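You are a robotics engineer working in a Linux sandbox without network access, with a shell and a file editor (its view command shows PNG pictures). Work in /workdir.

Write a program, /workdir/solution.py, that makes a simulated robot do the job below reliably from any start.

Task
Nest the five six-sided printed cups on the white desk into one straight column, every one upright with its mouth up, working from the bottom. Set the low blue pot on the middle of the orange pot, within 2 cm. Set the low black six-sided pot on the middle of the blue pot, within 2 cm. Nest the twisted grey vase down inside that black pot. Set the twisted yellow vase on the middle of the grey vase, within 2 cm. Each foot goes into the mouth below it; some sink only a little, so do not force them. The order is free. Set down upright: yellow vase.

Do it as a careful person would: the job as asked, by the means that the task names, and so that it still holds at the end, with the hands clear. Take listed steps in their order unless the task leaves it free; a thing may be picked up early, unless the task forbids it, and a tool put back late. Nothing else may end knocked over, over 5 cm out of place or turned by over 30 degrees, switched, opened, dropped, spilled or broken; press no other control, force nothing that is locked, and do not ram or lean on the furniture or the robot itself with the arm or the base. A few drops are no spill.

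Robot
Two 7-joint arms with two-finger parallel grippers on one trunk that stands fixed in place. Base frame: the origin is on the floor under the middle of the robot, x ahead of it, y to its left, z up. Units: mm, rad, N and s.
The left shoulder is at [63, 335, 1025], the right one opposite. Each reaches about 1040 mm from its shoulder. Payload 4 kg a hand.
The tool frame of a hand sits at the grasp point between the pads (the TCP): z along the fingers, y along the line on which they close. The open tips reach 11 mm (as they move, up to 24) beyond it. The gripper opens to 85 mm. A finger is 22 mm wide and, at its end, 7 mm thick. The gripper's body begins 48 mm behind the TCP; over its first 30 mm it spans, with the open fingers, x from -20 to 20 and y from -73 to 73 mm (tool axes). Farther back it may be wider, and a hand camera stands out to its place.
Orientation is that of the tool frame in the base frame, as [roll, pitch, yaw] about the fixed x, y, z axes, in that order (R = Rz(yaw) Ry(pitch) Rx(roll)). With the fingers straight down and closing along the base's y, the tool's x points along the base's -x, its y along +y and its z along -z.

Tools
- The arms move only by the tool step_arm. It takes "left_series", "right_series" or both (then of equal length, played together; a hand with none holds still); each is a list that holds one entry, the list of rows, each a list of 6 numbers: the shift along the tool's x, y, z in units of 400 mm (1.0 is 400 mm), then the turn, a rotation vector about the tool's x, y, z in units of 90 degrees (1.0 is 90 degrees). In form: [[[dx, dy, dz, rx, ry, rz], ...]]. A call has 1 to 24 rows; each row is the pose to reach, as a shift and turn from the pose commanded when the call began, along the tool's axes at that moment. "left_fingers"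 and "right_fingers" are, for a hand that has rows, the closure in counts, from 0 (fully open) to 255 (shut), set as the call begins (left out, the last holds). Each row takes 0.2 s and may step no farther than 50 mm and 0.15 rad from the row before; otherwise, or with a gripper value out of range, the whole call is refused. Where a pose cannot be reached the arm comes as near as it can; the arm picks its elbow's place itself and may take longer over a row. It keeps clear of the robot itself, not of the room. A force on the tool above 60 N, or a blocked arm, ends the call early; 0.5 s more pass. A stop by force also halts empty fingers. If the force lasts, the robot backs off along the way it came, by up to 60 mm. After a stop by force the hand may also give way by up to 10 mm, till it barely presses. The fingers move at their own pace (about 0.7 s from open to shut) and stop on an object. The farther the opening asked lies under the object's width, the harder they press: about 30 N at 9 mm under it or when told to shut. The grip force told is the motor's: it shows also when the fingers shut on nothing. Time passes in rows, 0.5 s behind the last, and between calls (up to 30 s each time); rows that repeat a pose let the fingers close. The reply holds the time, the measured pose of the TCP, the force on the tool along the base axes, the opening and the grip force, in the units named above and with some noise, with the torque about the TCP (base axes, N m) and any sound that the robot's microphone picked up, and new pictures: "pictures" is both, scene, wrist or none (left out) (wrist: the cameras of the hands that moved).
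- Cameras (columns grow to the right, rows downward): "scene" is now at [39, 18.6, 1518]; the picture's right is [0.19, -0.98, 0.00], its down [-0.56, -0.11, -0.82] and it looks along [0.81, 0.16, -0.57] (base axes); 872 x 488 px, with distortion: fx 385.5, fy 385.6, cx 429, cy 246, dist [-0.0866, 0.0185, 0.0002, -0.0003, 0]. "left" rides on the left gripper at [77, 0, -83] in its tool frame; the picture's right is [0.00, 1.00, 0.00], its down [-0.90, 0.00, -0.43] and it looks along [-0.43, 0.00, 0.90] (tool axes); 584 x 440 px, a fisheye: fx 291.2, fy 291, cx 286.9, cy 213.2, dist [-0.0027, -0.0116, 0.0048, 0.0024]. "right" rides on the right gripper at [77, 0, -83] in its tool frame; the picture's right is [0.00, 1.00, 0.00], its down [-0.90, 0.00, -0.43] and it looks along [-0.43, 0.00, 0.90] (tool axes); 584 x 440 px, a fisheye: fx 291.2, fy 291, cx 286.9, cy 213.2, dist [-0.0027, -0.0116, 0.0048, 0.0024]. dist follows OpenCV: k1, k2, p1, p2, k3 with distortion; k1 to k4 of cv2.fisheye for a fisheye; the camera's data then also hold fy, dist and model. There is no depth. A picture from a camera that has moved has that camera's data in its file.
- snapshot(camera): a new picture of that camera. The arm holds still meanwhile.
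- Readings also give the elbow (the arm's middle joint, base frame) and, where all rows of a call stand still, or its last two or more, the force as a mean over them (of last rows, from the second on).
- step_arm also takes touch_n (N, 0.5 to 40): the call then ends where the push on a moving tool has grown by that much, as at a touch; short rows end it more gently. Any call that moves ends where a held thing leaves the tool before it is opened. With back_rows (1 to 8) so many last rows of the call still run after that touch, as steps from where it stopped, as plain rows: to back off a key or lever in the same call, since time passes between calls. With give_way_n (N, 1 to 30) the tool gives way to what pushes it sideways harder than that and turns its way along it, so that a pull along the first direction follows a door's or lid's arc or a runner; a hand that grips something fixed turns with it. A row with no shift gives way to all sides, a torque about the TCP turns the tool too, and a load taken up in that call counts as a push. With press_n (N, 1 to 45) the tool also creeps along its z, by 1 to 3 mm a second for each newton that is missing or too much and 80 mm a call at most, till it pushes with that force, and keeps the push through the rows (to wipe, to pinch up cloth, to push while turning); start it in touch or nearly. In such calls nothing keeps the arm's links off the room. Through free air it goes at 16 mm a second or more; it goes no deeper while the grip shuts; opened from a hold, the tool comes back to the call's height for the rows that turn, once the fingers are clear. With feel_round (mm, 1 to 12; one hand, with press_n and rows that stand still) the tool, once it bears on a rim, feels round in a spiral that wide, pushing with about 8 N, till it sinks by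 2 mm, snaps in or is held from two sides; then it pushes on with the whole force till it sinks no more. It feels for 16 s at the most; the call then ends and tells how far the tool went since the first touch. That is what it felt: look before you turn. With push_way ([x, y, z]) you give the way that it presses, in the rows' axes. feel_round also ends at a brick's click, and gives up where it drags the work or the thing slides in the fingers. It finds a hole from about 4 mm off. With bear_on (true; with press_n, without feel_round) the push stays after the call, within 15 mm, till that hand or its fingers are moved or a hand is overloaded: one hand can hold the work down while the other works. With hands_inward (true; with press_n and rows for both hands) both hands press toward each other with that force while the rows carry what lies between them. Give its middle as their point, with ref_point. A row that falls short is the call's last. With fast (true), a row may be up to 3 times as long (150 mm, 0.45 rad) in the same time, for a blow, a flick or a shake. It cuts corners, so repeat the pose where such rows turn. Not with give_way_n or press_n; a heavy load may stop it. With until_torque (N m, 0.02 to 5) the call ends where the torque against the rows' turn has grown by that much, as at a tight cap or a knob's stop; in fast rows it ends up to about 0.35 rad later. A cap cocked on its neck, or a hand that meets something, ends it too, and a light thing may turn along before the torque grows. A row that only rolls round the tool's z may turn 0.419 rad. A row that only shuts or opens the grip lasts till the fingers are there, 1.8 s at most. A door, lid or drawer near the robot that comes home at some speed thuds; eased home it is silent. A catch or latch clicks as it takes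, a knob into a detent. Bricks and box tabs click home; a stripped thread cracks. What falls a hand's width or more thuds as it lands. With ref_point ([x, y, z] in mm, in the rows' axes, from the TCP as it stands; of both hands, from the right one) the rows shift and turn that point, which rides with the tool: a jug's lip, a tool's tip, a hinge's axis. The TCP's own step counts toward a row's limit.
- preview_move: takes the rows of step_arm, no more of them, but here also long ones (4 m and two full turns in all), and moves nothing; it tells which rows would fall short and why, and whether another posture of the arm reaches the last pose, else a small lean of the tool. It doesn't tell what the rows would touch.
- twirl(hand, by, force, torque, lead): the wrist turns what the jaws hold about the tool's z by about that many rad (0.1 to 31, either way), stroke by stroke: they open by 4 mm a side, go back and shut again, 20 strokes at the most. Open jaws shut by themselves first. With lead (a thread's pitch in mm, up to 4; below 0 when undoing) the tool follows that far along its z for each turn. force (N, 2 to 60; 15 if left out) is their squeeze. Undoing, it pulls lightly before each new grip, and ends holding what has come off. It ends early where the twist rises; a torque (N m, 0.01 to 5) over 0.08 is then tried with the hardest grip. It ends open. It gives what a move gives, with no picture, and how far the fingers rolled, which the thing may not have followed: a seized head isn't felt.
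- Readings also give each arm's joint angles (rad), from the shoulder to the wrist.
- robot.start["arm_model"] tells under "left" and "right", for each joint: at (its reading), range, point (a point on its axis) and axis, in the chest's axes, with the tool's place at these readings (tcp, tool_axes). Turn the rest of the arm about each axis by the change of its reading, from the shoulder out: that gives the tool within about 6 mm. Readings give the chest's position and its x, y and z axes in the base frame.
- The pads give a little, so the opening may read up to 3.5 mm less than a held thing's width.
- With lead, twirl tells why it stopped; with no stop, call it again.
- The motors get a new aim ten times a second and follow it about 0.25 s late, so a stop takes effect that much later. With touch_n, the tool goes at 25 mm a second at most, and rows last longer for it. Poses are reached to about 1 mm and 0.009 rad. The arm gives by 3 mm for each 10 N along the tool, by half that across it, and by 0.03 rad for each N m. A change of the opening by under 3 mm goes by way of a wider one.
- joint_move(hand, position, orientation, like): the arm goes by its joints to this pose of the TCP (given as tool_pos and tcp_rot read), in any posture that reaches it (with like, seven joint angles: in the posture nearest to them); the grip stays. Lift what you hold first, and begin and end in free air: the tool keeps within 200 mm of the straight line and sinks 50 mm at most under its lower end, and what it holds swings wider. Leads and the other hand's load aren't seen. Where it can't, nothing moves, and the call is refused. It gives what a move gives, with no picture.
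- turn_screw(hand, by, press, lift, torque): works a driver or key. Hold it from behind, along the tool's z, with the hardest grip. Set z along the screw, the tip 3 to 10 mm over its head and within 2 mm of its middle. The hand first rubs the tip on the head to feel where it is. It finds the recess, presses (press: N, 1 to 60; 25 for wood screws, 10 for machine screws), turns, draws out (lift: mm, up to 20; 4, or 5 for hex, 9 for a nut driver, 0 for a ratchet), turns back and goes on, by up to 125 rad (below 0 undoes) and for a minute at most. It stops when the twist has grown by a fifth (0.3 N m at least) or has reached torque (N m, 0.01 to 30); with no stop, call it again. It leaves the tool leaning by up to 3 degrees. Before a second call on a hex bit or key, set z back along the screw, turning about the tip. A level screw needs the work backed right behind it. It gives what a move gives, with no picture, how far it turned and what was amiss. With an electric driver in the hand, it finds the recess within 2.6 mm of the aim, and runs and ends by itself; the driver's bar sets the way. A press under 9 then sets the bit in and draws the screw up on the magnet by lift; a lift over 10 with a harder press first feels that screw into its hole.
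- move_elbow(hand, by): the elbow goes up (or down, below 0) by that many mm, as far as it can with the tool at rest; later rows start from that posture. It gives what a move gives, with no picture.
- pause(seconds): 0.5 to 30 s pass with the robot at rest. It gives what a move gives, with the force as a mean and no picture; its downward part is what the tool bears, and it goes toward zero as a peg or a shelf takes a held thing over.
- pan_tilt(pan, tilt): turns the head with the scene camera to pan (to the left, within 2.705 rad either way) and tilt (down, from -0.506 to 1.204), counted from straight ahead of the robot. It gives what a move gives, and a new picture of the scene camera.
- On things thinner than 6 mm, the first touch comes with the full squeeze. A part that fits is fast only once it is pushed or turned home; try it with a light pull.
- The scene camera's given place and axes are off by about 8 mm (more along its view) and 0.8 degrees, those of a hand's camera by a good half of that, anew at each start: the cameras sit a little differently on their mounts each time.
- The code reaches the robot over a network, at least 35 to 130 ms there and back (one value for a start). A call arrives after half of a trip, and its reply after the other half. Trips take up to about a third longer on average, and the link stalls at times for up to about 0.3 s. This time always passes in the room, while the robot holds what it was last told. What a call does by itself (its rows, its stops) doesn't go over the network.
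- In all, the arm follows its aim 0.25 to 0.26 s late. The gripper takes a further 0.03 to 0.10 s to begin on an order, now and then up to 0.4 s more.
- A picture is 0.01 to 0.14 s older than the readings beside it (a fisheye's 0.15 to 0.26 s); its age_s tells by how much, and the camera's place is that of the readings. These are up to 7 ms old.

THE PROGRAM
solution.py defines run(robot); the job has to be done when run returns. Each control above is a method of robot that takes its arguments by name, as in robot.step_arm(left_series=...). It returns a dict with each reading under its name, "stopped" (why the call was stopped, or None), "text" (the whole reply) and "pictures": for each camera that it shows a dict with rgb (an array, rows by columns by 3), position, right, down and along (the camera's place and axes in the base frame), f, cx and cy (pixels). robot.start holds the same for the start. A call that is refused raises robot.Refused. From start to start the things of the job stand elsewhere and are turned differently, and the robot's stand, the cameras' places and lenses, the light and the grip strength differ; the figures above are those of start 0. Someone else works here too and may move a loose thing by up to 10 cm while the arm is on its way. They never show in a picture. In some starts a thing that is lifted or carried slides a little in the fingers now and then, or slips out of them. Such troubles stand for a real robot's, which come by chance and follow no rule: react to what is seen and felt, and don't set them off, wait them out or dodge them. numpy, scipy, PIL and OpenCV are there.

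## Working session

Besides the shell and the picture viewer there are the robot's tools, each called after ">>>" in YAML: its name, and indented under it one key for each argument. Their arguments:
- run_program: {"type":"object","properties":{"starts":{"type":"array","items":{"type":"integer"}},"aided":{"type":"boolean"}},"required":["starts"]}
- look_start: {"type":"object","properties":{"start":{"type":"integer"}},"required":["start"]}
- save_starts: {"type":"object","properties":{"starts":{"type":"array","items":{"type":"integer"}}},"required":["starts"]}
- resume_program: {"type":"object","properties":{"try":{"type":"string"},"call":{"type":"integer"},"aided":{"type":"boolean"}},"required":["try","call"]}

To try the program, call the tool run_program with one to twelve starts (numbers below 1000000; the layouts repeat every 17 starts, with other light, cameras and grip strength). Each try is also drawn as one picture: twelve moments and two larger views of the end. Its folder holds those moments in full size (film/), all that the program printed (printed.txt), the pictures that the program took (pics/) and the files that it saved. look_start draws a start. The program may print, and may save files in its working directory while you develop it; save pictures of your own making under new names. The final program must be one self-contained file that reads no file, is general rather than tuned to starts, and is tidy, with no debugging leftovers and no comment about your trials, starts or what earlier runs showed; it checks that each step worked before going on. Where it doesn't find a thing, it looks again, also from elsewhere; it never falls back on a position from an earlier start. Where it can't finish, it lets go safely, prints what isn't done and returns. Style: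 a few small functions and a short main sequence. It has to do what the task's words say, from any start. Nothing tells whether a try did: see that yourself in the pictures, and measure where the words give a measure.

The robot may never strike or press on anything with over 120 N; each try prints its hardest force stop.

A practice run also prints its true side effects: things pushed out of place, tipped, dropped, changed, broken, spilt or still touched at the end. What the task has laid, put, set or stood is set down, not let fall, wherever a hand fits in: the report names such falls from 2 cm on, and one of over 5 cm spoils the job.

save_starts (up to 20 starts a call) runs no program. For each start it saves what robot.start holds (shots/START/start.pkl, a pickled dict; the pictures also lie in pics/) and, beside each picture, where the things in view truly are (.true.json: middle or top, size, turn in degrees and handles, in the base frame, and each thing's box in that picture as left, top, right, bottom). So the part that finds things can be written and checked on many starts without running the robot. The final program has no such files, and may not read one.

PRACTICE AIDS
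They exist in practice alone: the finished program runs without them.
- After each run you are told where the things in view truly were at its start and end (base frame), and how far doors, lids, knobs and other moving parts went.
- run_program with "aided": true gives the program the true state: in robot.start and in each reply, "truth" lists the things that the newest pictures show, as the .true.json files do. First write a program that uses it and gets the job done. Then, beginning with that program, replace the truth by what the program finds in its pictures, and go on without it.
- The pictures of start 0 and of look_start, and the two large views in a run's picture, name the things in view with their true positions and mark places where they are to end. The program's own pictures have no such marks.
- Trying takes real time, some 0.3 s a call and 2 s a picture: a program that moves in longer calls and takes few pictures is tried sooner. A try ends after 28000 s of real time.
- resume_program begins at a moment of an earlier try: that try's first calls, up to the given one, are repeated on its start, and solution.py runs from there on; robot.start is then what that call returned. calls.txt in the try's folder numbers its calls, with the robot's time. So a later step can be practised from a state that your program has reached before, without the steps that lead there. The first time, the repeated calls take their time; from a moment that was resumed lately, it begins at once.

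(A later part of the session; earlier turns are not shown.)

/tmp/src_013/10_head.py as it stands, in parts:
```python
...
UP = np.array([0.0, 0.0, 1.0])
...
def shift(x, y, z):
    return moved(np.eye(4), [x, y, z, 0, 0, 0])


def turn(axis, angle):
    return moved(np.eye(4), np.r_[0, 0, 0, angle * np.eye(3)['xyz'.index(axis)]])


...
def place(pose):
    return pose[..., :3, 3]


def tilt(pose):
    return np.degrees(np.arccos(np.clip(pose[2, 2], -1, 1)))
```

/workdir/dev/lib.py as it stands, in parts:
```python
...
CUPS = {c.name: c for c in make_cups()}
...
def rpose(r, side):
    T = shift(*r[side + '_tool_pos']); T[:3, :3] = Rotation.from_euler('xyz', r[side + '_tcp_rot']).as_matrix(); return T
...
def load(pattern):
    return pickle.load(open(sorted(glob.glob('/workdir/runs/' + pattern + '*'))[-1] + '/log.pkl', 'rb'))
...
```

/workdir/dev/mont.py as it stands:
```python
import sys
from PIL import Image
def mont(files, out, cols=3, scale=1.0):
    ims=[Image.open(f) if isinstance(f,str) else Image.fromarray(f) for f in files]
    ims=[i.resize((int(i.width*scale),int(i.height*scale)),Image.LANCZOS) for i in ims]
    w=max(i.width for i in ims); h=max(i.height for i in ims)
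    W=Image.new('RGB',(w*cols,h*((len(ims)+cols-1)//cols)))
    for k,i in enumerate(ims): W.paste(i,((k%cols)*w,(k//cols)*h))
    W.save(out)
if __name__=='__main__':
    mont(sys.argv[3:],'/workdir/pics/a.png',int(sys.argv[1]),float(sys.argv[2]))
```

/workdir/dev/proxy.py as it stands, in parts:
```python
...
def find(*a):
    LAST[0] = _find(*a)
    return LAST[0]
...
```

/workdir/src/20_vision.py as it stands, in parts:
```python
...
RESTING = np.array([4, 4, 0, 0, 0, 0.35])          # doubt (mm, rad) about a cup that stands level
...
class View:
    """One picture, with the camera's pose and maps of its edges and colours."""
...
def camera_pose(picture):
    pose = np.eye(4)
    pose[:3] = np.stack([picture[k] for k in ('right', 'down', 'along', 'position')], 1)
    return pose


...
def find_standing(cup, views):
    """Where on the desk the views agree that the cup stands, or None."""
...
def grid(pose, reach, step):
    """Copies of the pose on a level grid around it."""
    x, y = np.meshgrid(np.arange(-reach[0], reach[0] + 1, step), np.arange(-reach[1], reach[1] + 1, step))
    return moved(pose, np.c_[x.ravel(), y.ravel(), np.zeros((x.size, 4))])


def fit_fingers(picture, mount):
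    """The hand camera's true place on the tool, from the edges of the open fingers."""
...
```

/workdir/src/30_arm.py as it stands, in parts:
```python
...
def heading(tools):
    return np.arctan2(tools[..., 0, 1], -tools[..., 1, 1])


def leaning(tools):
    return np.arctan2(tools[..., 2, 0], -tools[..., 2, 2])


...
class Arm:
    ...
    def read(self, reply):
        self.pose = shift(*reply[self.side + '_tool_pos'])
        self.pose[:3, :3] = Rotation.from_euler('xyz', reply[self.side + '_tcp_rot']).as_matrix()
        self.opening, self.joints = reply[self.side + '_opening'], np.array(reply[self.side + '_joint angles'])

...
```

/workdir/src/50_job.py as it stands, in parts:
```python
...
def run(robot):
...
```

>>> run_program:
  starts: [221,222,223,224,225,226,227,228,229,230,231,232]
  aided: true

```text
start 221: the program ran to its end; ended at 260 s after 120 calls; force stops 0; side effects: none; picture: runs/018_start221/film.png
truly, at the start (base frame, mm): printed pot middle [650.0, 21.0, 817.0], turned 30.0 degrees; printed pot middle [794.0, -74.0, 817.0], turned -33.0 degrees; printed pot middle [674.0, -270.0, 817.0], turned 1.0 degrees; printed vase middle [735.0, 294.0, 829.0], turned 18.0 degrees; printed vase middle [783.0, 83.0, 843.0], turned 21.0 degrees
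truly, at the end (base frame, mm): printed pot middle [796.0, -74.0, 862.0], turned 14.0 degrees; printed pot middle [796.0, -74.0, 817.0], turned -31.0 degrees; printed pot middle [797.0, -74.0, 906.0], turned 29.0 degrees; printed vase middle [797.0, -74.0, 921.0], turned 16.0 degrees; printed vase middle [797.0, -74.0, 998.0], turned 7.0 degrees
the left arm stopped: stopped in row 11 (left hand): the held thing left the tool; the commanded pose is now the measured one

start 222: the simulator could not run this start; take another

start 223: the program ran to its end; ended at 210 s after 101 calls; force stops 0; side effects: none; picture: runs/018_start223/film.png
truly, at the start (base frame, mm): printed pot middle [787.0, -26.0, 817.0], turned -98.0 degrees; printed pot middle [650.0, -60.0, 817.0], turned -121.0 degrees; printed pot middle [704.0, -319.0, 817.0], turned -88.0 degrees; printed vase middle [660.0, 228.0, 829.0], turned 19.0 degrees; printed vase middle [852.0, 85.0, 843.0], turned 17.0 degrees
truly, at the end (base frame, mm): printed pot middle [651.0, -60.0, 862.0], turned -104.0 degrees; printed pot middle [650.0, -60.0, 817.0], turned -119.0 degrees; printed pot middle [651.0, -59.0, 906.0], turned -59.0 degrees; printed vase middle [651.0, -59.0, 921.0], turned -14.0 degrees; printed vase middle [651.0, -58.0, 998.0], turned 9.0 degrees

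start 224: the simulator could not run this start; take another

start 225: the simulator could not run this start; take another

start 226: the program ran to its end; ended at 217 s after 101 calls; force stops 0; side effects: none; picture: runs/018_start226/film.png
truly, at the start (base frame, mm): printed pot middle [670.0, 228.0, 817.0], turned 41.0 degrees; printed pot middle [648.0, 5.0, 817.0], turned 154.0 degrees; printed pot middle [652.0, -413.0, 817.0], turned -147.0 degrees; printed vase middle [674.0, 398.0, 829.0], turned 103.0 degrees; printed vase middle [834.0, -4.0, 843.0], turned 50.0 degrees
truly, at the end (base frame, mm): printed pot middle [651.0, 5.0, 862.0], turned 20.0 degrees; printed pot middle [650.0, 5.0, 817.0], turned 155.0 degrees; printed pot middle [652.0, 5.0, 906.0], turned -115.0 degrees; printed vase middle [652.0, 5.0, 921.0], turned 82.0 degrees; printed vase middle [653.0, 5.0, 998.0], turned 44.0 degrees

start 227: the program ran to its end; ended at 307 s after 119 calls; force stops 0; side effects: none; picture: runs/018_start227/film.png
truly, at the start (base frame, mm): printed pot middle [701.0, 135.0, 817.0], turned 79.0 degrees; printed pot middle [890.0, -13.0, 817.0], turned -77.0 degrees; printed pot middle [714.0, -262.0, 817.0], turned -140.0 degrees; printed vase middle [783.0, 277.0, 829.0], turned 35.0 degrees; printed vase middle [846.0, 105.0, 843.0], turned 52.0 degrees
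truly, at the end (base frame, mm): printed pot middle [892.0, -17.0, 862.0], turned 89.0 degrees; printed pot middle [891.0, -17.0, 817.0], turned -76.0 degrees; printed pot middle [893.0, -16.0, 906.0], turned -106.0 degrees; printed vase middle [893.0, -16.0, 921.0], turned 29.0 degrees; printed vase middle [894.0, -15.0, 997.0], turned 50.0 degrees

start 228: the simulator could not run this start; take another

start 229: the simulator could not run this start; take another

start 230: the simulator could not run this start; take another

start 231: the program ran to its end; ended at 269 s after 114 calls; force stops 0; side effects: none; picture: runs/018_start231/film.png
truly, at the start (base frame, mm): printed pot middle [697.0, 41.0, 817.0], turned 151.0 degrees; printed pot middle [712.0, -138.0, 817.0], turned 38.0 degrees; printed pot middle [754.0, -337.0, 817.0], turned 10.0 degrees; printed vase middle [807.0, 185.0, 829.0], turned 81.0 degrees; printed vase middle [879.0, -68.0, 843.0], turned 121.0 degrees
truly, at the end (base frame, mm): printed pot middle [713.0, -137.0, 862.0], turned 143.0 degrees; printed pot middle [713.0, -137.0, 817.0], turned 38.0 degrees; printed pot middle [713.0, -137.0, 906.0], turned 38.0 degrees; printed vase middle [713.0, -138.0, 921.0], turned 56.0 degrees; printed vase middle [713.0, -138.0, 999.0], turned 109.0 degrees
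the black cup has moved
the black cup has moved

start 232: the program ran to its end; ended at 228 s after 100 calls; force stops 0; side effects: none; picture: runs/018_start232/film.png
truly, at the start (base frame, mm): printed pot middle [643.0, 62.0, 817.0], turned -159.0 degrees; printed pot middle [759.0, -72.0, 817.0], turned -26.0 degrees; printed pot middle [642.0, -180.0, 817.0], turned -38.0 degrees; printed vase middle [671.0, 349.0, 829.0], turned -40.0 degrees; printed vase middle [688.0, 227.0, 843.0], turned -76.0 degrees
truly, at the end (base frame, mm): printed pot middle [760.0, -71.0, 862.0], turned 169.0 degrees; printed pot middle [760.0, -71.0, 817.0], turned -26.0 degrees; printed pot middle [761.0, -71.0, 906.0], turned -26.0 degrees; printed vase middle [761.0, -71.0, 921.0], turned -69.0 degrees; printed vase middle [762.0, -72.0, 997.0], turned -90.0 degrees; keyboard middle [830.0, -430.0, 803.0], turned -87.0 degrees
```

```bash
cd /workdir; ls -la runs | tail -14; for d in runs/018_*; do echo "== $d: $(ls $d | tr '\n' ' ')"; done; df -h /workdir | tail -1; free -g | head -2; du -sh runs
```

```text
drwxr-xr-x  4 agent agent 4096 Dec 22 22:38 017_start217
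drwxr-xr-x  4 agent agent 4096 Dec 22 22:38 017_start218
drwxr-xr-x  4 agent agent 4096 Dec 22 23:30 018_start221
drwxr-xr-x  4 agent agent 4096 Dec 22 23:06 018_start222
drwxr-xr-x  4 agent agent 4096 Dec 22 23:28 018_start223
drwxr-xr-x  4 agent agent 4096 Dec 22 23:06 018_start224
drwxr-xr-x  4 agent agent 4096 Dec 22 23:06 018_start225
drwxr-xr-x  4 agent agent 4096 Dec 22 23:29 018_start226
drwxr-xr-x  4 agent agent 4096 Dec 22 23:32 018_start227
drwxr-xr-x  4 agent agent 4096 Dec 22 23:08 018_start228
drwxr-xr-x  4 agent agent 4096 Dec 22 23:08 018_start229
drwxr-xr-x  4 agent agent 4096 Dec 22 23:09 018_start230
drwxr-xr-x  4 agent agent 4096 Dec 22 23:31 018_start231
drwxr-xr-x  4 agent agent 4096 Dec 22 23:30 018_start232
== runs/018_start221: calls.txt film film.png log.pkl pics printed.txt solution.py 
== runs/018_start222: pics printed.txt solution.py 
== runs/018_start223: calls.txt film film.png log.pkl pics printed.txt solution.py 
== runs/018_start224: pics printed.txt solution.py 
== runs/018_start225: pics printed.txt solution.py 
== runs/018_start226: calls.txt film film.png log.pkl pics printed.txt solution.py 
== runs/018_start227: calls.txt film film.png log.pkl pics printed.txt solution.py 
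== runs/018_start228: pics printed.txt solution.py 
== runs/018_start229: pics printed.txt solution.py 
== runs/018_start230: pics printed.txt solution.py 
== runs/018_start231: calls.txt film film.png log.pkl pics printed.txt solution.py 
== runs/018_start232: calls.txt film film.png log.pkl pics printed.txt solution.py 
/dev/vda        252G  4.7G   77G   6% /
               total        used        free      shared  buff/cache   available
Mem:               3           0           3           0           0           3
3.0G	runs
```

```bash
cd /workdir; python3 dev/ev.py 018 trouble,insert 2>&1 | head -80
```

```text
== /workdir/runs/018_start221 120 calls
23 51.1 INSERT blue rel45 right sunk 9.3 off [-3.   0.7] F[-0.6, -0.8, 0.8] touch
46 90.6 INSERT black rel15 right sunk 10.0 off [-2.2  0.3] F[0.3, 0.1, -0.2] touch
63 127.7 trouble the left arm stopped: stopped in row 11 (left hand): the held thing left the tool; the commanded pose is now the measured one
90 196.2 INSERT grey rel45 left sunk 52.0 off [0.3 0. ] F[0.0, -0.7, 0.2] touch
113 248.0 INSERT yellow rel15 right sunk 14.7 off [-0.4  0.3] F[0.8, 0.0, 0.0] touch
Traceback (most recent call last):
  File "/workdir/dev/ev.py", line 25, in <module>
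    for d in sorted(glob.glob('/workdir/runs/' + sys.argv[1] + '*')): show(d, only)
                                                                      ~~~~^^^^^^^^^
  File "/workdir/dev/ev.py", line 9, in show
    L = pickle.load(open(d + '/log.pkl', 'rb'))
                    ~~~~^^^^^^^^^^^^^^^^^^^^^^
FileNotFoundError: [Errno 2] No such file or directory: '/workdir/runs/018_start222/log.pkl'
```

```bash
cd /workdir; for n in 222 224 225 228 229 230; do echo "== $n: pics: $(ls runs/018_start$n/pics | tr '\n' ' ') printed: [$(cat runs/018_start$n/printed.txt)]"; done
sed -i "s|for d in sorted(glob.glob('/workdir/runs/' + sys.argv\[1\] + '\*')): show(d, only)|for f in sorted(glob.glob('/workdir/runs/' + sys.argv[1] + '*/log.pkl')): show(f[:-8], only)|" dev/ev.py; python3 dev/ev.py 018 trouble,insert 2>&1 | tail -n +7; cat runs/018_start221/printed.txt
```

```text
== 222: pics: 000_left.json 000_left.png 000_right.json 000_right.png 000_scene.json 000_scene.png 007_scene.json 007_scene.png 008_left.json 008_left.png 009_right.json 009_right.png 012_left.json 012_left.png 014_left.json 014_left.png 017_left.json 017_left.png 020_left.json 020_left.png 023_left.json 023_left.png 025_left.json 025_left.png 029_left.json 029_left.png 036_left.json 036_left.png 040_scene.json 040_scene.png 041_left.json 041_left.png 042_right.json 042_right.png 045_right.json 045_right.png 047_right.json 047_right.png 050_right.json 050_right.png 053_right.json 053_right.png 056_right.json 056_right.png 058_right.json 058_right.png 062_right.json 062_right.png 066_right.json 066_right.png 070_scene.json 070_scene.png 071_left.json 071_left.png 072_right.json 072_right.png 075_right.json 075_right.png 077_right.json 077_right.png  printed: [the blue cup does not go into the orange one]
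== 224: pics: 000_left.json 000_left.png 000_right.json 000_right.png 000_scene.json 000_scene.png 007_scene.json 007_scene.png 008_left.json 008_left.png 009_right.json 009_right.png 012_left.json 012_left.png 014_left.json 014_left.png 017_left.json 017_left.png 020_left.json 020_left.png 023_left.json 023_left.png 025_left.json 025_left.png 029_left.json 029_left.png 033_left.json 033_left.png 035_scene.json 035_scene.png 036_left.json 036_left.png 037_right.json 037_right.png 040_right.json 040_right.png 042_right.json 042_right.png 045_right.json 045_right.png 048_right.json 048_right.png 051_right.json 051_right.png 053_right.json 053_right.png 057_right.json 057_right.png 061_right.json 061_right.png 063_scene.json 063_scene.png 064_left.json 064_left.png 065_right.json 065_right.png 068_right.json 068_right.png 070_right.json 070_right.png 073_scene.json 073_scene.png 074_left.json 074_left.png 075_right.json 075_right.png 077_left.json 077_left.png 080_left.json 080_left.png  printed: [the grey cup is not where it was]
== 225: pics: 000_left.json 000_left.png 000_right.json 000_right.png 000_scene.json 000_scene.png 007_scene.json 007_scene.png 008_left.json 008_left.png 009_right.json 009_right.png 012_left.json 012_left.png 014_left.json 014_left.png 017_left.json 017_left.png 020_left.json 020_left.png 023_left.json 023_left.png 025_left.json 025_left.png 029_left.json 029_left.png 033_left.json 033_left.png 036_scene.json 036_scene.png 037_left.json 037_left.png 038_right.json 038_right.png 041_right.json 041_right.png 043_right.json 043_right.png 046_scene.json 046_scene.png 047_left.json 047_left.png 048_right.json 048_right.png 051_right.json 051_right.png 053_scene.json 053_scene.png 054_left.json 054_left.png 055_right.json 055_right.png 058_right.json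 058_right.png 060_right.json 060_right.png 063_right.json 063_right.png 066_right.json 066_right.png 069_right.json 069_right.png 071_right.json 071_right.png 075_right.json 075_right.png  printed: [the black cup has moved
the black cup has moved]
== 228: pics: 000_left.json 000_left.png 000_right.json 000_right.png 000_scene.json 000_scene.png 007_scene.json 007_scene.png 008_left.json 008_left.png 009_right.json 009_right.png 012_right.json 012_right.png 014_right.json 014_right.png 017_right.json 017_right.png 020_right.json 020_right.png 023_right.json 023_right.png 025_right.json 025_right.png 029_right.json 029_right.png 033_right.json 033_right.png 035_scene.json 035_scene.png 036_left.json 036_left.png 037_right.json 037_right.png 040_right.json 040_right.png 042_right.json 042_right.png 045_right.json 045_right.png 048_right.json 048_right.png 051_right.json 051_right.png 053_right.json 053_right.png 057_right.json 057_right.png 061_right.json 061_right.png  printed: []
== 229: pics: 000_left.json 000_left.png 000_right.json 000_right.png 000_scene.json 000_scene.png 007_scene.json 007_scene.png 008_left.json 008_left.png 009_right.json 009_right.png 012_right.json 012_right.png 014_right.json 014_right.png 017_right.json 017_right.png 020_right.json 020_right.png 023_right.json 023_right.png 025_right.json 025_right.png 029_right.json 029_right.png 033_right.json 033_right.png 035_scene.json 035_scene.png 036_left.json 036_left.png 037_right.json 037_right.png 040_right.json 040_right.png 042_right.json 042_right.png 045_right.json 045_right.png 048_right.json 048_right.png 051_right.json 051_right.png 053_right.json 053_right.png 057_right.json 057_right.png  printed: []
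== 230: pics: 000_left.json 000_left.png 000_right.json 000_right.png 000_scene.json 000_scene.png 007_scene.json 007_scene.png 008_left.json 008_left.png 009_right.json 009_right.png 012_right.json 012_right.png 014_right.json 014_right.png 019_scene.json 019_scene.png 020_left.json 020_left.png 021_right.json 021_right.png 024_right.json 024_right.png 026_scene.json 026_scene.png 027_left.json 027_left.png 028_right.json 028_right.png 031_right.json 031_right.png 033_right.json 033_right.png  printed: [the blue cup has moved
the blue cup has moved]
== /workdir/runs/018_start223 101 calls
23 53.3 INSERT blue rel15 right sunk 8.9 off [-0.1 -2.8] F[-0.3, 0.0, 0.3] touch
46 93.5 INSERT black rel45 right sunk 10.6 off [ 0.7 -4.7] F[0.6, -0.4, 0.6] touch
70 137.9 INSERT grey rel45 left sunk 53.1 off [-0.4 -2.1] F[0.3, 0.7, 1.1] touch
93 193.6 INSERT yellow rel45 left sunk 14.7 off [ 0.1 -0.2] F[0.3, 0.3, 0.2] touch
== /workdir/runs/018_start226 101 calls
23 52.6 INSERT blue rel45 left sunk 9.4 off [-4.1 -0.2] F[-0.6, 0.5, 0.8] touch
46 93.4 INSERT black rel45 right sunk 9.9 off [-2.   0.7] F[0.3, -0.2, 1.8] touch
70 149.2 INSERT grey rel15 left sunk 52.2 off [-1.3  1. ] F[0.6, -0.1, 1.0] touch
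93 200.2 INSERT yellow rel45 right sunk 14.7 off [-0.  -0.2] F[0.7, 0.4, 0.7] touch
== /workdir/runs/018_start227 119 calls
23 53.1 INSERT blue rel45 right sunk 9.8 off [-4.7  0.8] F[1.0, 0.5, 0.3] touch
47 117.9 INSERT black rel45 left sunk 10.2 off [-3.   0.4] F[-0.4, 0.0, -0.4] touch
77 198.6 INSERT grey rel14 left sunk 51.7 off [-2.7  1.9] F[0.6, 0.3, 0.4] touch
106 273.3 INSERT yellow rel45 left sunk 15.8 off [-0.7  0.8] F[-0.3, 0.0, 1.1] touch
== /workdir/runs/018_start231 114 calls
23 53.7 INSERT blue rel45 right sunk 9.0 off [-0.4 -0.8] F[0.0, 0.5, 0.6] touch
34 72.6 trouble the black cup has moved
40 100.2 trouble the black cup has moved
60 145.6 INSERT black rel15 right sunk 10.4 off [-0.1 -0.1] F[0.7, 0.1, 0.6] touch
84 202.8 INSERT grey rel15 left sunk 52.8 off [0.9 1.5] F[-0.8, 0.4, 0.7] touch
107 256.2 INSERT yellow rel45 left sunk 15.0 off [-0.1  0.2] F[0.2, 1.0, 1.5] touch
== /workdir/runs/018_start232 100 calls
23 52.9 INSERT blue rel15 right sunk 9.1 off [-2.3  0.5] F[-0.3, 0.4, 0.4] touch
46 105.3 INSERT black rel45 right sunk 10.2 off [-1.5  0.7] F[-0.8, 0.1, 0.9] touch
70 163.7 INSERT grey rel15 left sunk 52.1 off [-2.   1.5] F[-0.1, -0.5, 0.8] touch
93 216.4 INSERT yellow rel15 right sunk 15.6 off [-0.7  0.2] F[-0.4, 0.5, 0.6] touch
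the left arm stopped: stopped in row 11 (left hand): the held thing left the tool; the commanded pose is now the measured one
```

```bash
cd /workdir; python3 dev/ev.py 018_start231 | sed -n 8,40p; python3 dev/ev.py 018_start227 | head -60
```

```text
18 43.6 bring orange s0.94 d[ 0.7  0.5 -0. ] tilt0.0 err [-0.1  0.9  0.3] tt0
20 46.2 see_held blue s0.94 d[ 0.1  0.  -0.1] tilt12.4 err [-1.3  0.1  0.6] tt12
23 53.7 see_held blue s0.88 d[-0.  0. -0.] tilt0.1 err [-1.4  0.1  1. ] tt0
23 53.7 INSERT blue rel45 right sunk 9.0 off [-0.4 -0.8] F[0.0, 0.5, 0.6] touch
26 57.3 release blue s0.92 d[-0.2  0.3  0.2] tilt0.2 err [-1.6  0.4  1.2] tt0
30 62.5 survey col 2 ora[712, -137, 845] blu[711, -138, 891] bla[752, -337, 845] gre[807, 185, 868] yel[878, -68, 896]
32 70.2 check black s0.82 d[0.5 0.6 0.5] tilt0.2 err [-1.1  0.5  0.8] tt0
34 72.6 check black s0.90 d[41.4 47.4 -0.1] tilt0.1 err [-22.7 -24.2   0.7] tt0
34 72.6 trouble the black cup has moved
38 81.2 survey col 2 ora[712, -137, 845] blu[711, -138, 891] bla[794, -289, 845] gre[807, 185, 868] yel[878, -68, 896]
40 100.2 check black s0.69 d[21.2 25.  -0.9] tilt0.3 err [-1.6  0.9 -0.2] tt0
40 100.2 trouble the black cup has moved
44 106.4 survey col 2 ora[712, -137, 845] blu[711, -138, 891] bla[816, -264, 844] gre[807, 185, 868] yel[878, -68, 896]
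46 114.7 check black s0.83 d[0.  0.7 0.9] tilt0.2 err [-1.5  1.6  0.7] tt0
48 118.7 check black s0.94 d[ 0.  -0.6  0.7] tilt0.2 err [-1.4  1.   1.4] tt0
50 123.0 check black s0.87 d[-0.2 -0.4 -0.7] tilt0.1 err [-1.7  0.5  0.7] tt0
53 128.3 see_held black s0.85 d[0.8 0.4 0.8] tilt0.3 err [-0.9 -0.2  0.9] tt0
55 132.3 see_held black s0.89 d[-0.1 -0.   0.1] tilt0.3 err [-0.6 -0.2  1.6] tt0
55 132.3 bring blue s0.93 d[0.6 0.4 0. ] tilt0.2 err [-1.   0.9  1.2] tt0
57 136.2 see_held black s0.92 d[ 0.1 -0.  -0.1] tilt11.9 err [-1.  -0.3  1. ] tt12
60 145.6 see_held black s0.83 d[-0.1  0.  -0.1] tilt0.4 err [-1.  -0.3  0.5] tt0
60 145.6 INSERT black rel15 right sunk 10.4 off [-0.1 -0.1] F[0.7, 0.1, 0.6] touch
63 149.9 release black s0.93 d[0.3 0.8 0.7] tilt0.2 err [-0.8  0.6  1.2] tt0
67 156.8 survey col 3 ora[712, -137, 845] blu[712, -137, 891] bla[712, -136, 936] gre[807, 185, 868] yel[878, -68, 896]
69 166.8 check grey s0.84 d[-1.1  0.1  0.6] tilt0.1 err [-1.   0.3  0.6] tt0
71 170.9 check grey s0.85 d[-0.2 -0.1  0.2] tilt0.1 err [-1.1  0.1  0.8] tt0
73 175.2 check grey s0.84 d[ 0.2  0.1 -0.4] tilt0.2 err [-1.   0.1  0.4] tt0
76 180.3 see_held grey s0.77 d[0.1 0.1 0.1] tilt0.1 err [-0.7 -0.2  0.7] tt0
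78 184.8 see_held grey s0.85 d[-0. -0.  0.] tilt0.3 err [-1.1  0.6  0.5] tt0
78 184.8 bring black s0.90 d[-0.3 -0.7 -0. ] tilt0.2 err [-1.  -0.1  1.2] tt0
80 187.7 see_held grey s0.86 d[ 0.  0. -0.] tilt12.2 err [-0.8  1.9 -0.4] tt12
84 202.8 see_held grey s0.87 d[-0. -0.  0.] tilt0.1 err [-1.2  0.4  0.8] tt0
84 202.8 INSERT grey rel15 left sunk 52.8 off [0.9 1.5] F[-0.8, 0.4, 0.7] touch
== /workdir/runs/018_start227 119 calls
7 14.0 survey col 0 ora[890, -12, 845] blu[704, 133, 845] bla[714, -262, 845] gre[787, 276, 868] yel[851, 102, 896]
9 29.0 check blue s0.84 d[-3.8  1.  -0.2] tilt0.2 err [-0.4 -0.6  0.1] tt0
11 31.5 check blue s0.91 d[-0.7 -0.4  0.8] tilt0.1 err [-1.1 -1.   0.9] tt0
13 35.2 check blue s0.94 d[ 0.1  0.3 -1.5] tilt0.1 err [-1.1 -0.7 -0.6] tt0
16 38.7 see_held blue s0.92 d[ 0.7 -0.6  1.2] tilt0.1 err [-0.6 -0.5  1. ] tt0
18 42.5 see_held blue s0.96 d[1.2 1.  1.3] tilt2.1 err [-1.1 -0.6  0.1] tt2
18 42.5 bring orange s0.83 d[ 4.2 -3.4  0. ] tilt0.0 err [ 4.7 -2.3  0.4] tt0
20 45.4 see_held blue s0.99 d[ 0.   0.1 -0.1] tilt12.1 err [-1.2 -1.2 -0.1] tt12
23 53.1 see_held blue s0.89 d[ 0. -0.  0.] tilt0.3 err [-1.1 -0.4  0.3] tt0
23 53.1 INSERT blue rel45 right sunk 9.8 off [-4.7  0.8] F[1.0, 0.5, 0.3] touch
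26 56.7 release blue s0.89 d[0.3 0.2 0.2] tilt0.4 err [-0.9 -0.2  0.4] tt0
30 63.2 survey col 2 ora[895, -15, 845] blu[890, -14, 890] bla[714, -262, 845] gre[787, 276, 868] yel[851, 102, 896]
33 83.9 check black s0.79 d[ 0.6 -0.1 -0.5] tilt0.7 err [ 0.7  0.1 -0.2] tt0
35 87.0 check black s0.99 d[-1.   0.3  1.2] tilt0.5 err [-0.4  0.6  1. ] tt0
37 91.1 check black s0.99 d[-0.5 -0.  -0.1] tilt0.6 err [-0.8  0.6  0.8] tt0
40 96.5 see_held black s0.98 d[ 1.1  0.3 -0. ] tilt0.7 err [-0.2  1.5  0.1] tt0
42 102.6 see_held black s0.89 d[ 0.1 -0.  -0.1] tilt0.3 err [-0.8 -0.  -0.3] tt1
42 102.6 bring blue s0.83 d[ 4.4 -1.1  0. ] tilt0.4 err [ 3.5 -1.2  0.4] tt0
44 107.8 see_held black s0.91 d[-0.   0.   0.1] tilt11.9 err [-0.5  0.6 -0.7] tt12
47 117.9 see_held black s0.86 d[ 0.  -0.  -0.1] tilt0.4 err [-1.4  0.3 -0.1] tt1
47 117.9 INSERT black rel45 left sunk 10.2 off [-3.   0.4] F[-0.4, 0.0, -0.4] touch
50 123.0 release black s0.87 d[ 0.4  0.4 -0. ] tilt0.2 err [ 0.1  0.5 -0.1] tt1
59 153.0 survey col 3 ora[895, -15, 845] blu[895, -15, 890] bla[892, -15, 934] gre[787, 276, 868] yel[851, 102, 896]
62 163.4 check grey s0.84 d[-4.   1.5  0.3] tilt0.4 err [0.4 0.5 0.3] tt0
64 166.4 check grey s0.93 d[-0.6 -0.2 -0. ] tilt0.5 err [-0.1  0.5  0.3] tt0
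66 170.5 check grey s0.86 d[-0.5 -0.4 -0.1] tilt0.4 err [-0.7  0.1  0.2] tt0
69 175.4 see_held grey s0.77 d[0.5 0.5 0.1] tilt0.5 err [-0.9  0.4  0.4] tt0
71 180.8 see_held grey s0.79 d[0. 0. 0.] tilt0.3 err [-0.4  0.8  0.4] tt1
71 180.8 bring black s0.73 d[ 2.4 -0.2  0. ] tilt0.2 err [ 2.7 -0.3 -0.1] tt1
73 185.3 see_held grey s0.80 d[-0.7  0.2 -0.2] tilt12.8 err [-1.   0.4  0.1] tt12
77 198.6 see_held grey s0.74 d[-1.7  0.5  1.3] tilt2.7 err [-1.3  0.8  0.6] tt3
77 198.6 INSERT grey rel14 left sunk 51.7 off [-2.7  1.9] F[0.6, 0.3, 0.4] touch
80 202.8 release grey s0.85 d[ 0.5 -1.1  0.1] tilt1.4 err [0.3 0.5 0.6] tt2
89 230.9 survey col 4 ora[895, -15, 845] blu[895, -15, 890] bla[895, -15, 934] gre[892, -15, 961] yel[851, 102, 896]
92 241.6 check yellow s0.88 d[-5.6  3.9  0.8] tilt0.4 err [-0.2  0.5  0.8] tt0
94 244.8 check yellow s0.90 d[-0.2 -0.   0.2] tilt0.4 err [-0.4  0.5  0.9] tt0
96 249.1 check yellow s0.92 d[-0.1 -0.2 -0. ] tilt0.5 err [-0.4  0.4  0.9] tt0
99 254.4 see_held yellow s0.88 d[ 0.8  1.2 -0.4] tilt0.7 err [-0.3  0.9  0.7] tt0
101 258.1 see_held yellow s0.85 d[ 0.  -0.  -0.1] tilt0.3 err [-0.5  0.3  0.7] tt0
101 258.1 bring grey s0.58 d[ 2.6 -0.6 -0. ] tilt1.4 err [ 2.5 -0.3  0.6] tt2
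103 262.0 see_held yellow s0.86 d[-0.  0.  0.] tilt11.8 err [-0.5  0.1  0.4] tt12
106 273.3 see_held yellow s0.84 d[ 0.1 -0.  -0.1] tilt0.3 err [-0.3  0.5  0.8] tt1
106 273.3 INSERT yellow rel45 left sunk 15.8 off [-0.7  0.8] F[-0.3, 0.0, 1.1] touch
109 277.7 release yellow s0.88 d[ 0.2 -0.2 -0.2] tilt0.1 err [0.1 0.4 0.6] tt1
118 301.8 survey col 5 ora[895, -15, 845] blu[895, -15, 890] bla[895, -15, 934] gre[895, -15, 961] yel[895, -15, 1051]
```

```bash
cd /workdir; for n in 221 222 223 224 225 226 227 228 229 230 231 232; do f=$(ls -t runs/018_start$n/pics | head -1); echo "$n first $(date -r runs/018_start$n/pics/000_left.png +%T) last $f $(date -r runs/018_start$n/pics/$f +%T)"; done; dmesg 2>/dev/null | tail -5; nproc; ls -la runs/018_start221/log.pkl; cat runs/018_start222/pics/025_left.json; cat dev/v1.py; cat dev/lib.py
```

```text
221 first 00:00:00 last 000_left.json 00:00:00
222 first 00:00:00 last 000_left.json 00:00:00
223 first 00:00:00 last 000_left.json 00:00:00
224 first 00:00:00 last 000_left.json 00:00:00
225 first 00:00:00 last 000_left.json 00:00:00
226 first 00:00:00 last 000_left.json 00:00:00
227 first 00:00:00 last 000_left.json 00:00:00
228 first 00:00:00 last 000_left.json 00:00:00
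229 first 00:00:00 last 000_left.json 00:00:00
230 first 00:00:00 last 000_left.json 00:00:00
231 first 00:00:00 last 000_left.json 00:00:00
232 first 00:00:00 last 000_left.json 00:00:00
2
-rw-r--r-- 1 agent agent 49382332 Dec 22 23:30 runs/018_start221/log.pkl
{"position": [719.0, -154.6, 1015.9], "right": [-0.7682, -0.6402, -0.0065], "down": [-0.5401, 0.6536, -0.5302], "along": [0.3437, -0.4037, -0.8479], "f": 291.2, "cx": 286.9, "cy": 213.2, "fy": 291.0, "dist": [-0.0027, -0.0116, 0.0048, 0.0024], "model": "fisheye", "age_s": 0.241}exec(open('/workdir/dev/lib.py').read())
L = load(sys.argv[1]); calls = [int(a) for a in sys.argv[2:]]
ims = []
for e in L['ev']:
    if e[2] == 'spot' and e[0] in calls:
        i = e[0]; fn, n, before, pose, sc, vp, truth = e[3:]
        p = list(L['log'][i-1]['reply']['pictures'].values())[0]
        v = View(p, vp); im = p['rgb'].copy()
        if pose is not None:
            for q in v.project(carry(pose, CUPS[n].outline)): cv2.circle(im, tuple(int(x) for x in np.round(q)), 1, (0,255,0), -1)
        cv2.putText(im, f'{i} {fn} {n} {sc:.2f}', (5, 20), 0, 0.6, (255,0,0), 2)
        ims.append(im)
while len(ims) % 3: ims.append(np.zeros_like(ims[0]))
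cv2.imwrite('/workdir/pics/v1.png', np.vstack([np.hstack(ims[i:i+3]) for i in range(0, len(ims), 3)])[..., ::-1])
import glob, pickle, json, sys, time
exec(''.join(open(f).read() for f in sorted(glob.glob('/workdir/src/[0-9]*.py'))))
sys.path.insert(0, '/workdir/dev')
from mont import mont
np.set_printoptions(precision=2, suppress=True, linewidth=170)
NAMES = ['blue', 'orange', 'black', 'grey', 'yellow']
CUPS = {c.name: c for c in make_cups()}
YAW0 = dict(blue=0, orange=0, black=0, grey=-3, yellow=4.5)
def tpose(n, t):
    return shift(*t['centre'][:2], DESK + CUPS[n].height) @ turn('z', np.radians(t['yaw'] + YAW0[n]))
def toolpose(e):
    T = np.eye(4); T[:3, :3] = e['R']; T[:3, 3] = e['p']; return T
def overlay(view, cup, pose, size=300):
    uv = view.project(carry(pose, cup.outline))
    c = (uv.min(0) + uv.max(0)) / 2; h = np.ptp(uv, axis=0).max() / 2 + 12; z = size / 2 / h
    M = np.array([[z, 0, size / 2 - z * c[0]], [0, z, size / 2 - z * c[1]]], float)
    im = cv2.warpAffine((255 * (view.rgb / 255.) ** 0.7).astype('uint8'), M, (size, size), flags=cv2.INTER_CUBIC)
    for p in uv * z + M[:, 2]: cv2.circle(im, tuple(int(v) for v in np.round(p)), 1, (0, 255, 0), -1)
    return im
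def rpose(r, side):
    T = shift(*r[side + '_tool_pos']); T[:3, :3] = Rotation.from_euler('xyz', r[side + '_tcp_rot']).as_matrix(); return T
def printed(truth): return [t for t in truth or [] if 'printed' in t['name']]
def survey_views(s):
    L = pickle.load(open(f'/workdir/runs/007_start{s}/log.pkl','rb'))
    out = {}
    for e in L['log']:
        for k, p in e['reply']['pictures'].items():
            if k == 'scene': out[k] = View(p)
            else:
                m0 = np.linalg.inv(rpose(L['start'], k)) @ camera_pose(L['start']['pictures'][k])
                m, sc = fit_fingers(p, m0)
                out[k] = View(p, rpose(L['log'][3]['reply'], k) @ m)
    return out, dict(zip(NAMES, printed(L['log'][-1]['reply']['truth'])))
def load(pattern):
    return pickle.load(open(sorted(glob.glob('/workdir/runs/' + pattern + '*'))[-1] + '/log.pkl', 'rb'))
def pics(L, lo, hi):
    return [p['rgb'] for e in L['log'][lo-1:hi] for p in e['reply']['pictures'].values()]
```

```bash
cd /workdir; python3 - <<'E'
from PIL import Image
d='runs/018_start222/pics/'
names=['020_left','023_left','025_left','029_left','036_left','040_scene']
W=Image.new('RGB',(584*3,880))
for i,n in enumerate(names):
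    im=Image.open(d+n+'.png').convert('RGB')
    if 'scene' in n: im=im.crop((144,24,728,464))
    W.paste(im,(584*(i%3),440*(i//3)))
W.save('pics/s222.png')
E
```

```text
(no output)
```

View /workdir/pics/s222.png

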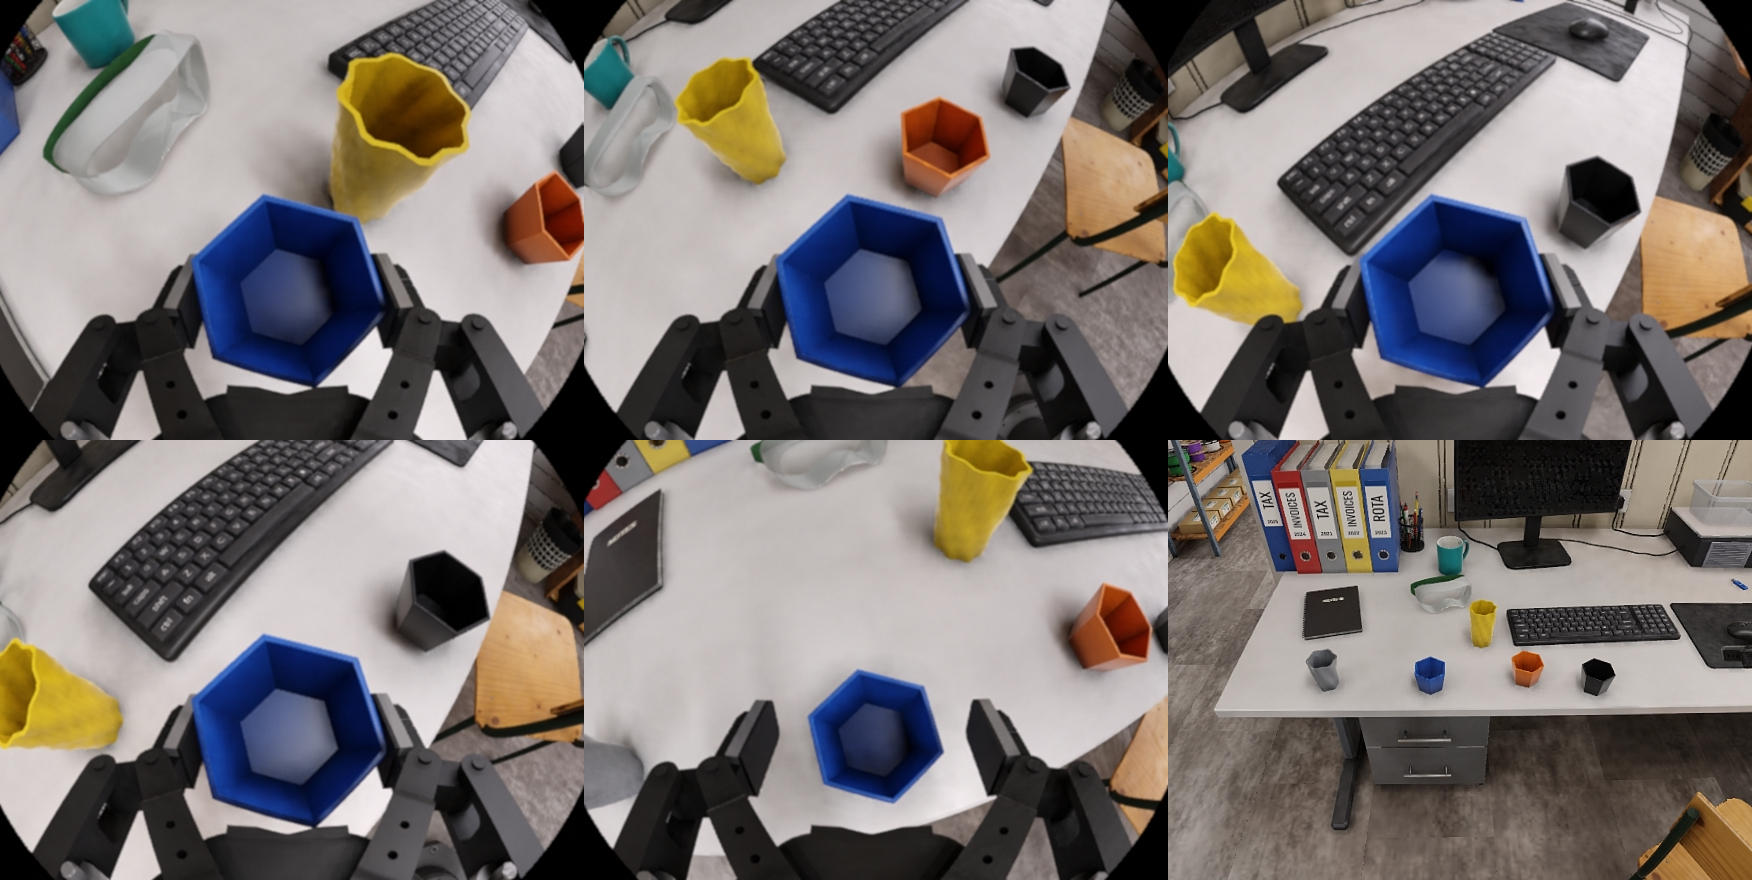

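```bash
cd /workdir; cat > dev/r222.py <<'E'
exec(open('/workdir/dev/lib.py').read())
import resource
from PIL import Image
L = load('018_start221')
m0 = {k: np.linalg.inv(rpose(L['start'], k)) @ camera_pose(L['start']['pictures'][k]) for k in ('left', 'right')}
L2 = load('018_start223'); print(np.abs(m0['left'] - np.linalg.inv(rpose(L2['start'], 'left')) @ camera_pose(L2['start']['pictures']['left'])).max())
d = '/workdir/runs/018_start222/pics/'
def pic(n):
    p = json.load(open(d + n + '.json')); p['rgb'] = np.array(Image.open(d + n + '.png').convert('RGB')); return p
M = {}
for k, n in (('left', '008_left'), ('right', '009_right')):
    M[k], s = fit_fingers(pic(n), m0[k]); print(k, s, place(M[k]))
def view(n):
    p = pic(n); k = n.split('_')[1]
    if k == 'scene': return View(p), None
    tool = camera_pose(p) @ np.linalg.inv(m0[k]); return View(p, tool @ M[k]), tool
o, b = CUPS['orange'], CUPS['blue']
vs = [view(n)[0] for n in ('007_scene', '008_left', '009_right')]
P = find_standing(o, vs); print('survey', place(P))
for n in ('008_left', '009_right', '023_left', '036_left', '041_left', '042_right', '056_right'):
    v, t = view(n)
    p, s = find(o, grid(P, (20, 20), 4), RESTING, v); print(n, place(p), round(s, 2), round(np.degrees(np.arctan2(p[1,0], p[0,0])) % 60), 'cam', place(v.pose))
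for n in ('020_left', '023_left', '025_left', '029_left'):
    v, t = view(n)
    p, s = find(b, np.array([shift(*place(t) + UP * 10) @ turn('z', a) for a in np.radians(range(0, 60, 10))]), np.array([5,5,5,.15,.15,.2]), v)
    print(n, 'tool', place(t), 'lean', leaning(t).round(2), 'head', heading(t).round(2), 'blue', place(p), round(s, 2), 'tilt', tilt(p).round(1), round(np.degrees(np.arctan2(p[1,0], p[0,0])) % 60))
print(resource.getrusage(resource.RUSAGE_SELF).ru_maxrss / 1e3)
E
python3 dev/r222.py; python3 - <<'E'
import json,glob
for f in glob.glob('/workdir/shots/1/pics/*scene.true.json'): print(open(f).read()[:900])
E
```

```text
1.273631230504293
left 0.8736158807296306 [ 76.74  -0.21 -88.54]
right 0.8306807784330366 [ 82.31  -1.76 -82.95]
survey [ 742.82 -178.97  844.7 ]
008_left [ 738.99 -185.01  844.7 ] 0.47 7 cam [ 481.38  460.83 1215.46]
009_right [ 742.83 -178.97  844.7 ] 0.65 10 cam [ 485.18 -453.68 1215.95]
023_left [ 740.1  -179.21  844.7 ] 0.81 9 cam [ 700.72  -48.64 1021.32]
036_left [ 737.68 -179.76  844.7 ] 0.89 9 cam [711.8   42.47 999.74]
041_left [ 737.35 -182.92  844.7 ] 0.47 7 cam [ 481.19  461.24 1215.46]
042_right [ 740.71 -176.63  844.7 ] 0.63 9 cam [ 485.28 -453.58 1215.95]
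056_right [ 736.66 -177.53  844.7 ] 0.91 9 cam [ 691.58 -248.57 1021.7 ]
020_left tool [848.51  10.41 872.9 ] lean 0.78 head -0.72 blue [849.13  10.17 885.11] 0.91 tilt 0.7 34
023_left tool [706.19 -54.15 904.41] lean 0.78 head -0.87 blue [706.55 -54.48 916.68] 0.97 tilt 0.3 25
025_left tool [ 738.36 -175.91  906.96] lean 1.0 head -0.88 blue [ 737.04 -174.22  919.  ] 0.95 tilt 12.4 25
029_left tool [ 739.83 -179.66  888.02] lean 0.78 head -0.89 blue [ 740.15 -179.95  900.3 ] 0.97 tilt 0.1 24
481.648
{"time_s": 0.0, "things": [{"name": "printed pot", "centre": [850.0, 9.0, 817.0], "size": [76.0, 76.0, 55.0], "yaw": -86.0, "tilt": 0, "foot_top_z": [790.0, 845.0], "box": [311, 241, 341, 274]}, {"name": "printed pot", "centre": [741.0, -180.0, 817.0], "size": [76.0, 76.0, 55.0], "yaw": -51.0, "tilt": 0, "foot_top_z": [790.0, 845.0], "box": [392, 255, 424, 288]}, {"name": "printed pot", "centre": [711.0, -331.0, 817.0], "size": [76.0, 76.0, 55.0], "yaw": 61.0, "tilt": 0, "foot_top_z": [790.0, 845.0], "box": [455, 251, 486, 284]}, {"name": "printed vase", "centre": [728.0, 275.0, 829.0], "size": [64.0, 64.0, 78.0], "yaw": 46.0, "tilt": 0, "foot_top_z": [790.0, 868.0], "box": [192, 289, 231, 332]}, {"name": "printed vase", "centre": [872.0, -84.0, 843.0], "size": [64.0, 64.0, 106.0], "yaw": -2.0, "tilt": 0, "foot_top_z": [790.0, 896.0], "box": [345, 216, 372, 261]}]}
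```

```bash
cd /workdir; cat > dev/replay.py <<'E'
import pickle, sys, glob, resource, time
L = pickle.load(open(sorted(glob.glob('/workdir/runs/' + sys.argv[1] + '*'))[-1] + '/log.pkl', 'rb'))
exec(''.join(open(f).read() for f in sorted(glob.glob('/workdir/src/[0-9]*.py'))))
base = resource.getrusage(resource.RUSAGE_SELF).ru_maxrss / 1e3
class R:
    start = L['start']; i = 0
    class Refused(Exception): pass
    def __getattr__(s, name):
        def call(**kw):
            e = L['log'][s.i]; s.i += 1
            assert e['call'] == name, (s.i, name, e['call'])
            return e['reply']
        return call
t = time.process_time(); r = R(); run(r)
print('calls', r.i, 'of', len(L['log']), 'cpu', round(time.process_time() - t, 1), 'rss base', base, 'peak', resource.getrusage(resource.RUSAGE_SELF).ru_maxrss / 1e3)
E
python3 dev/replay.py 018_start223; python3 dev/replay.py 018_start227; date -r runs/018_start222/pics +%T;  for n in 222 224 225 228 229 230; do stat -c '%n %z' $(ls -d runs/018_start$n/pics/*.png | tail -1); done
```

```text
calls 101 of 101 cpu 31.8 rss base 126.104 peak 445.772
calls 119 of 119 cpu 30.1 rss base 131.2 peak 466.24
23:13:16
runs/018_start222/pics/077_right.png 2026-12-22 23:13:16.719043048 +0000
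runs/018_start224/pics/080_left.png 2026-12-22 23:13:08.965298353 +0000
runs/018_start225/pics/075_right.png 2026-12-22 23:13:12.931010282 +0000
runs/018_start228/pics/061_right.png 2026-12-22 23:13:14.576201015 +0000
runs/018_start229/pics/057_right.png 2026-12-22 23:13:14.430496489 +0000
runs/018_start230/pics/033_right.png 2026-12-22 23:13:16.309857186 +0000
```

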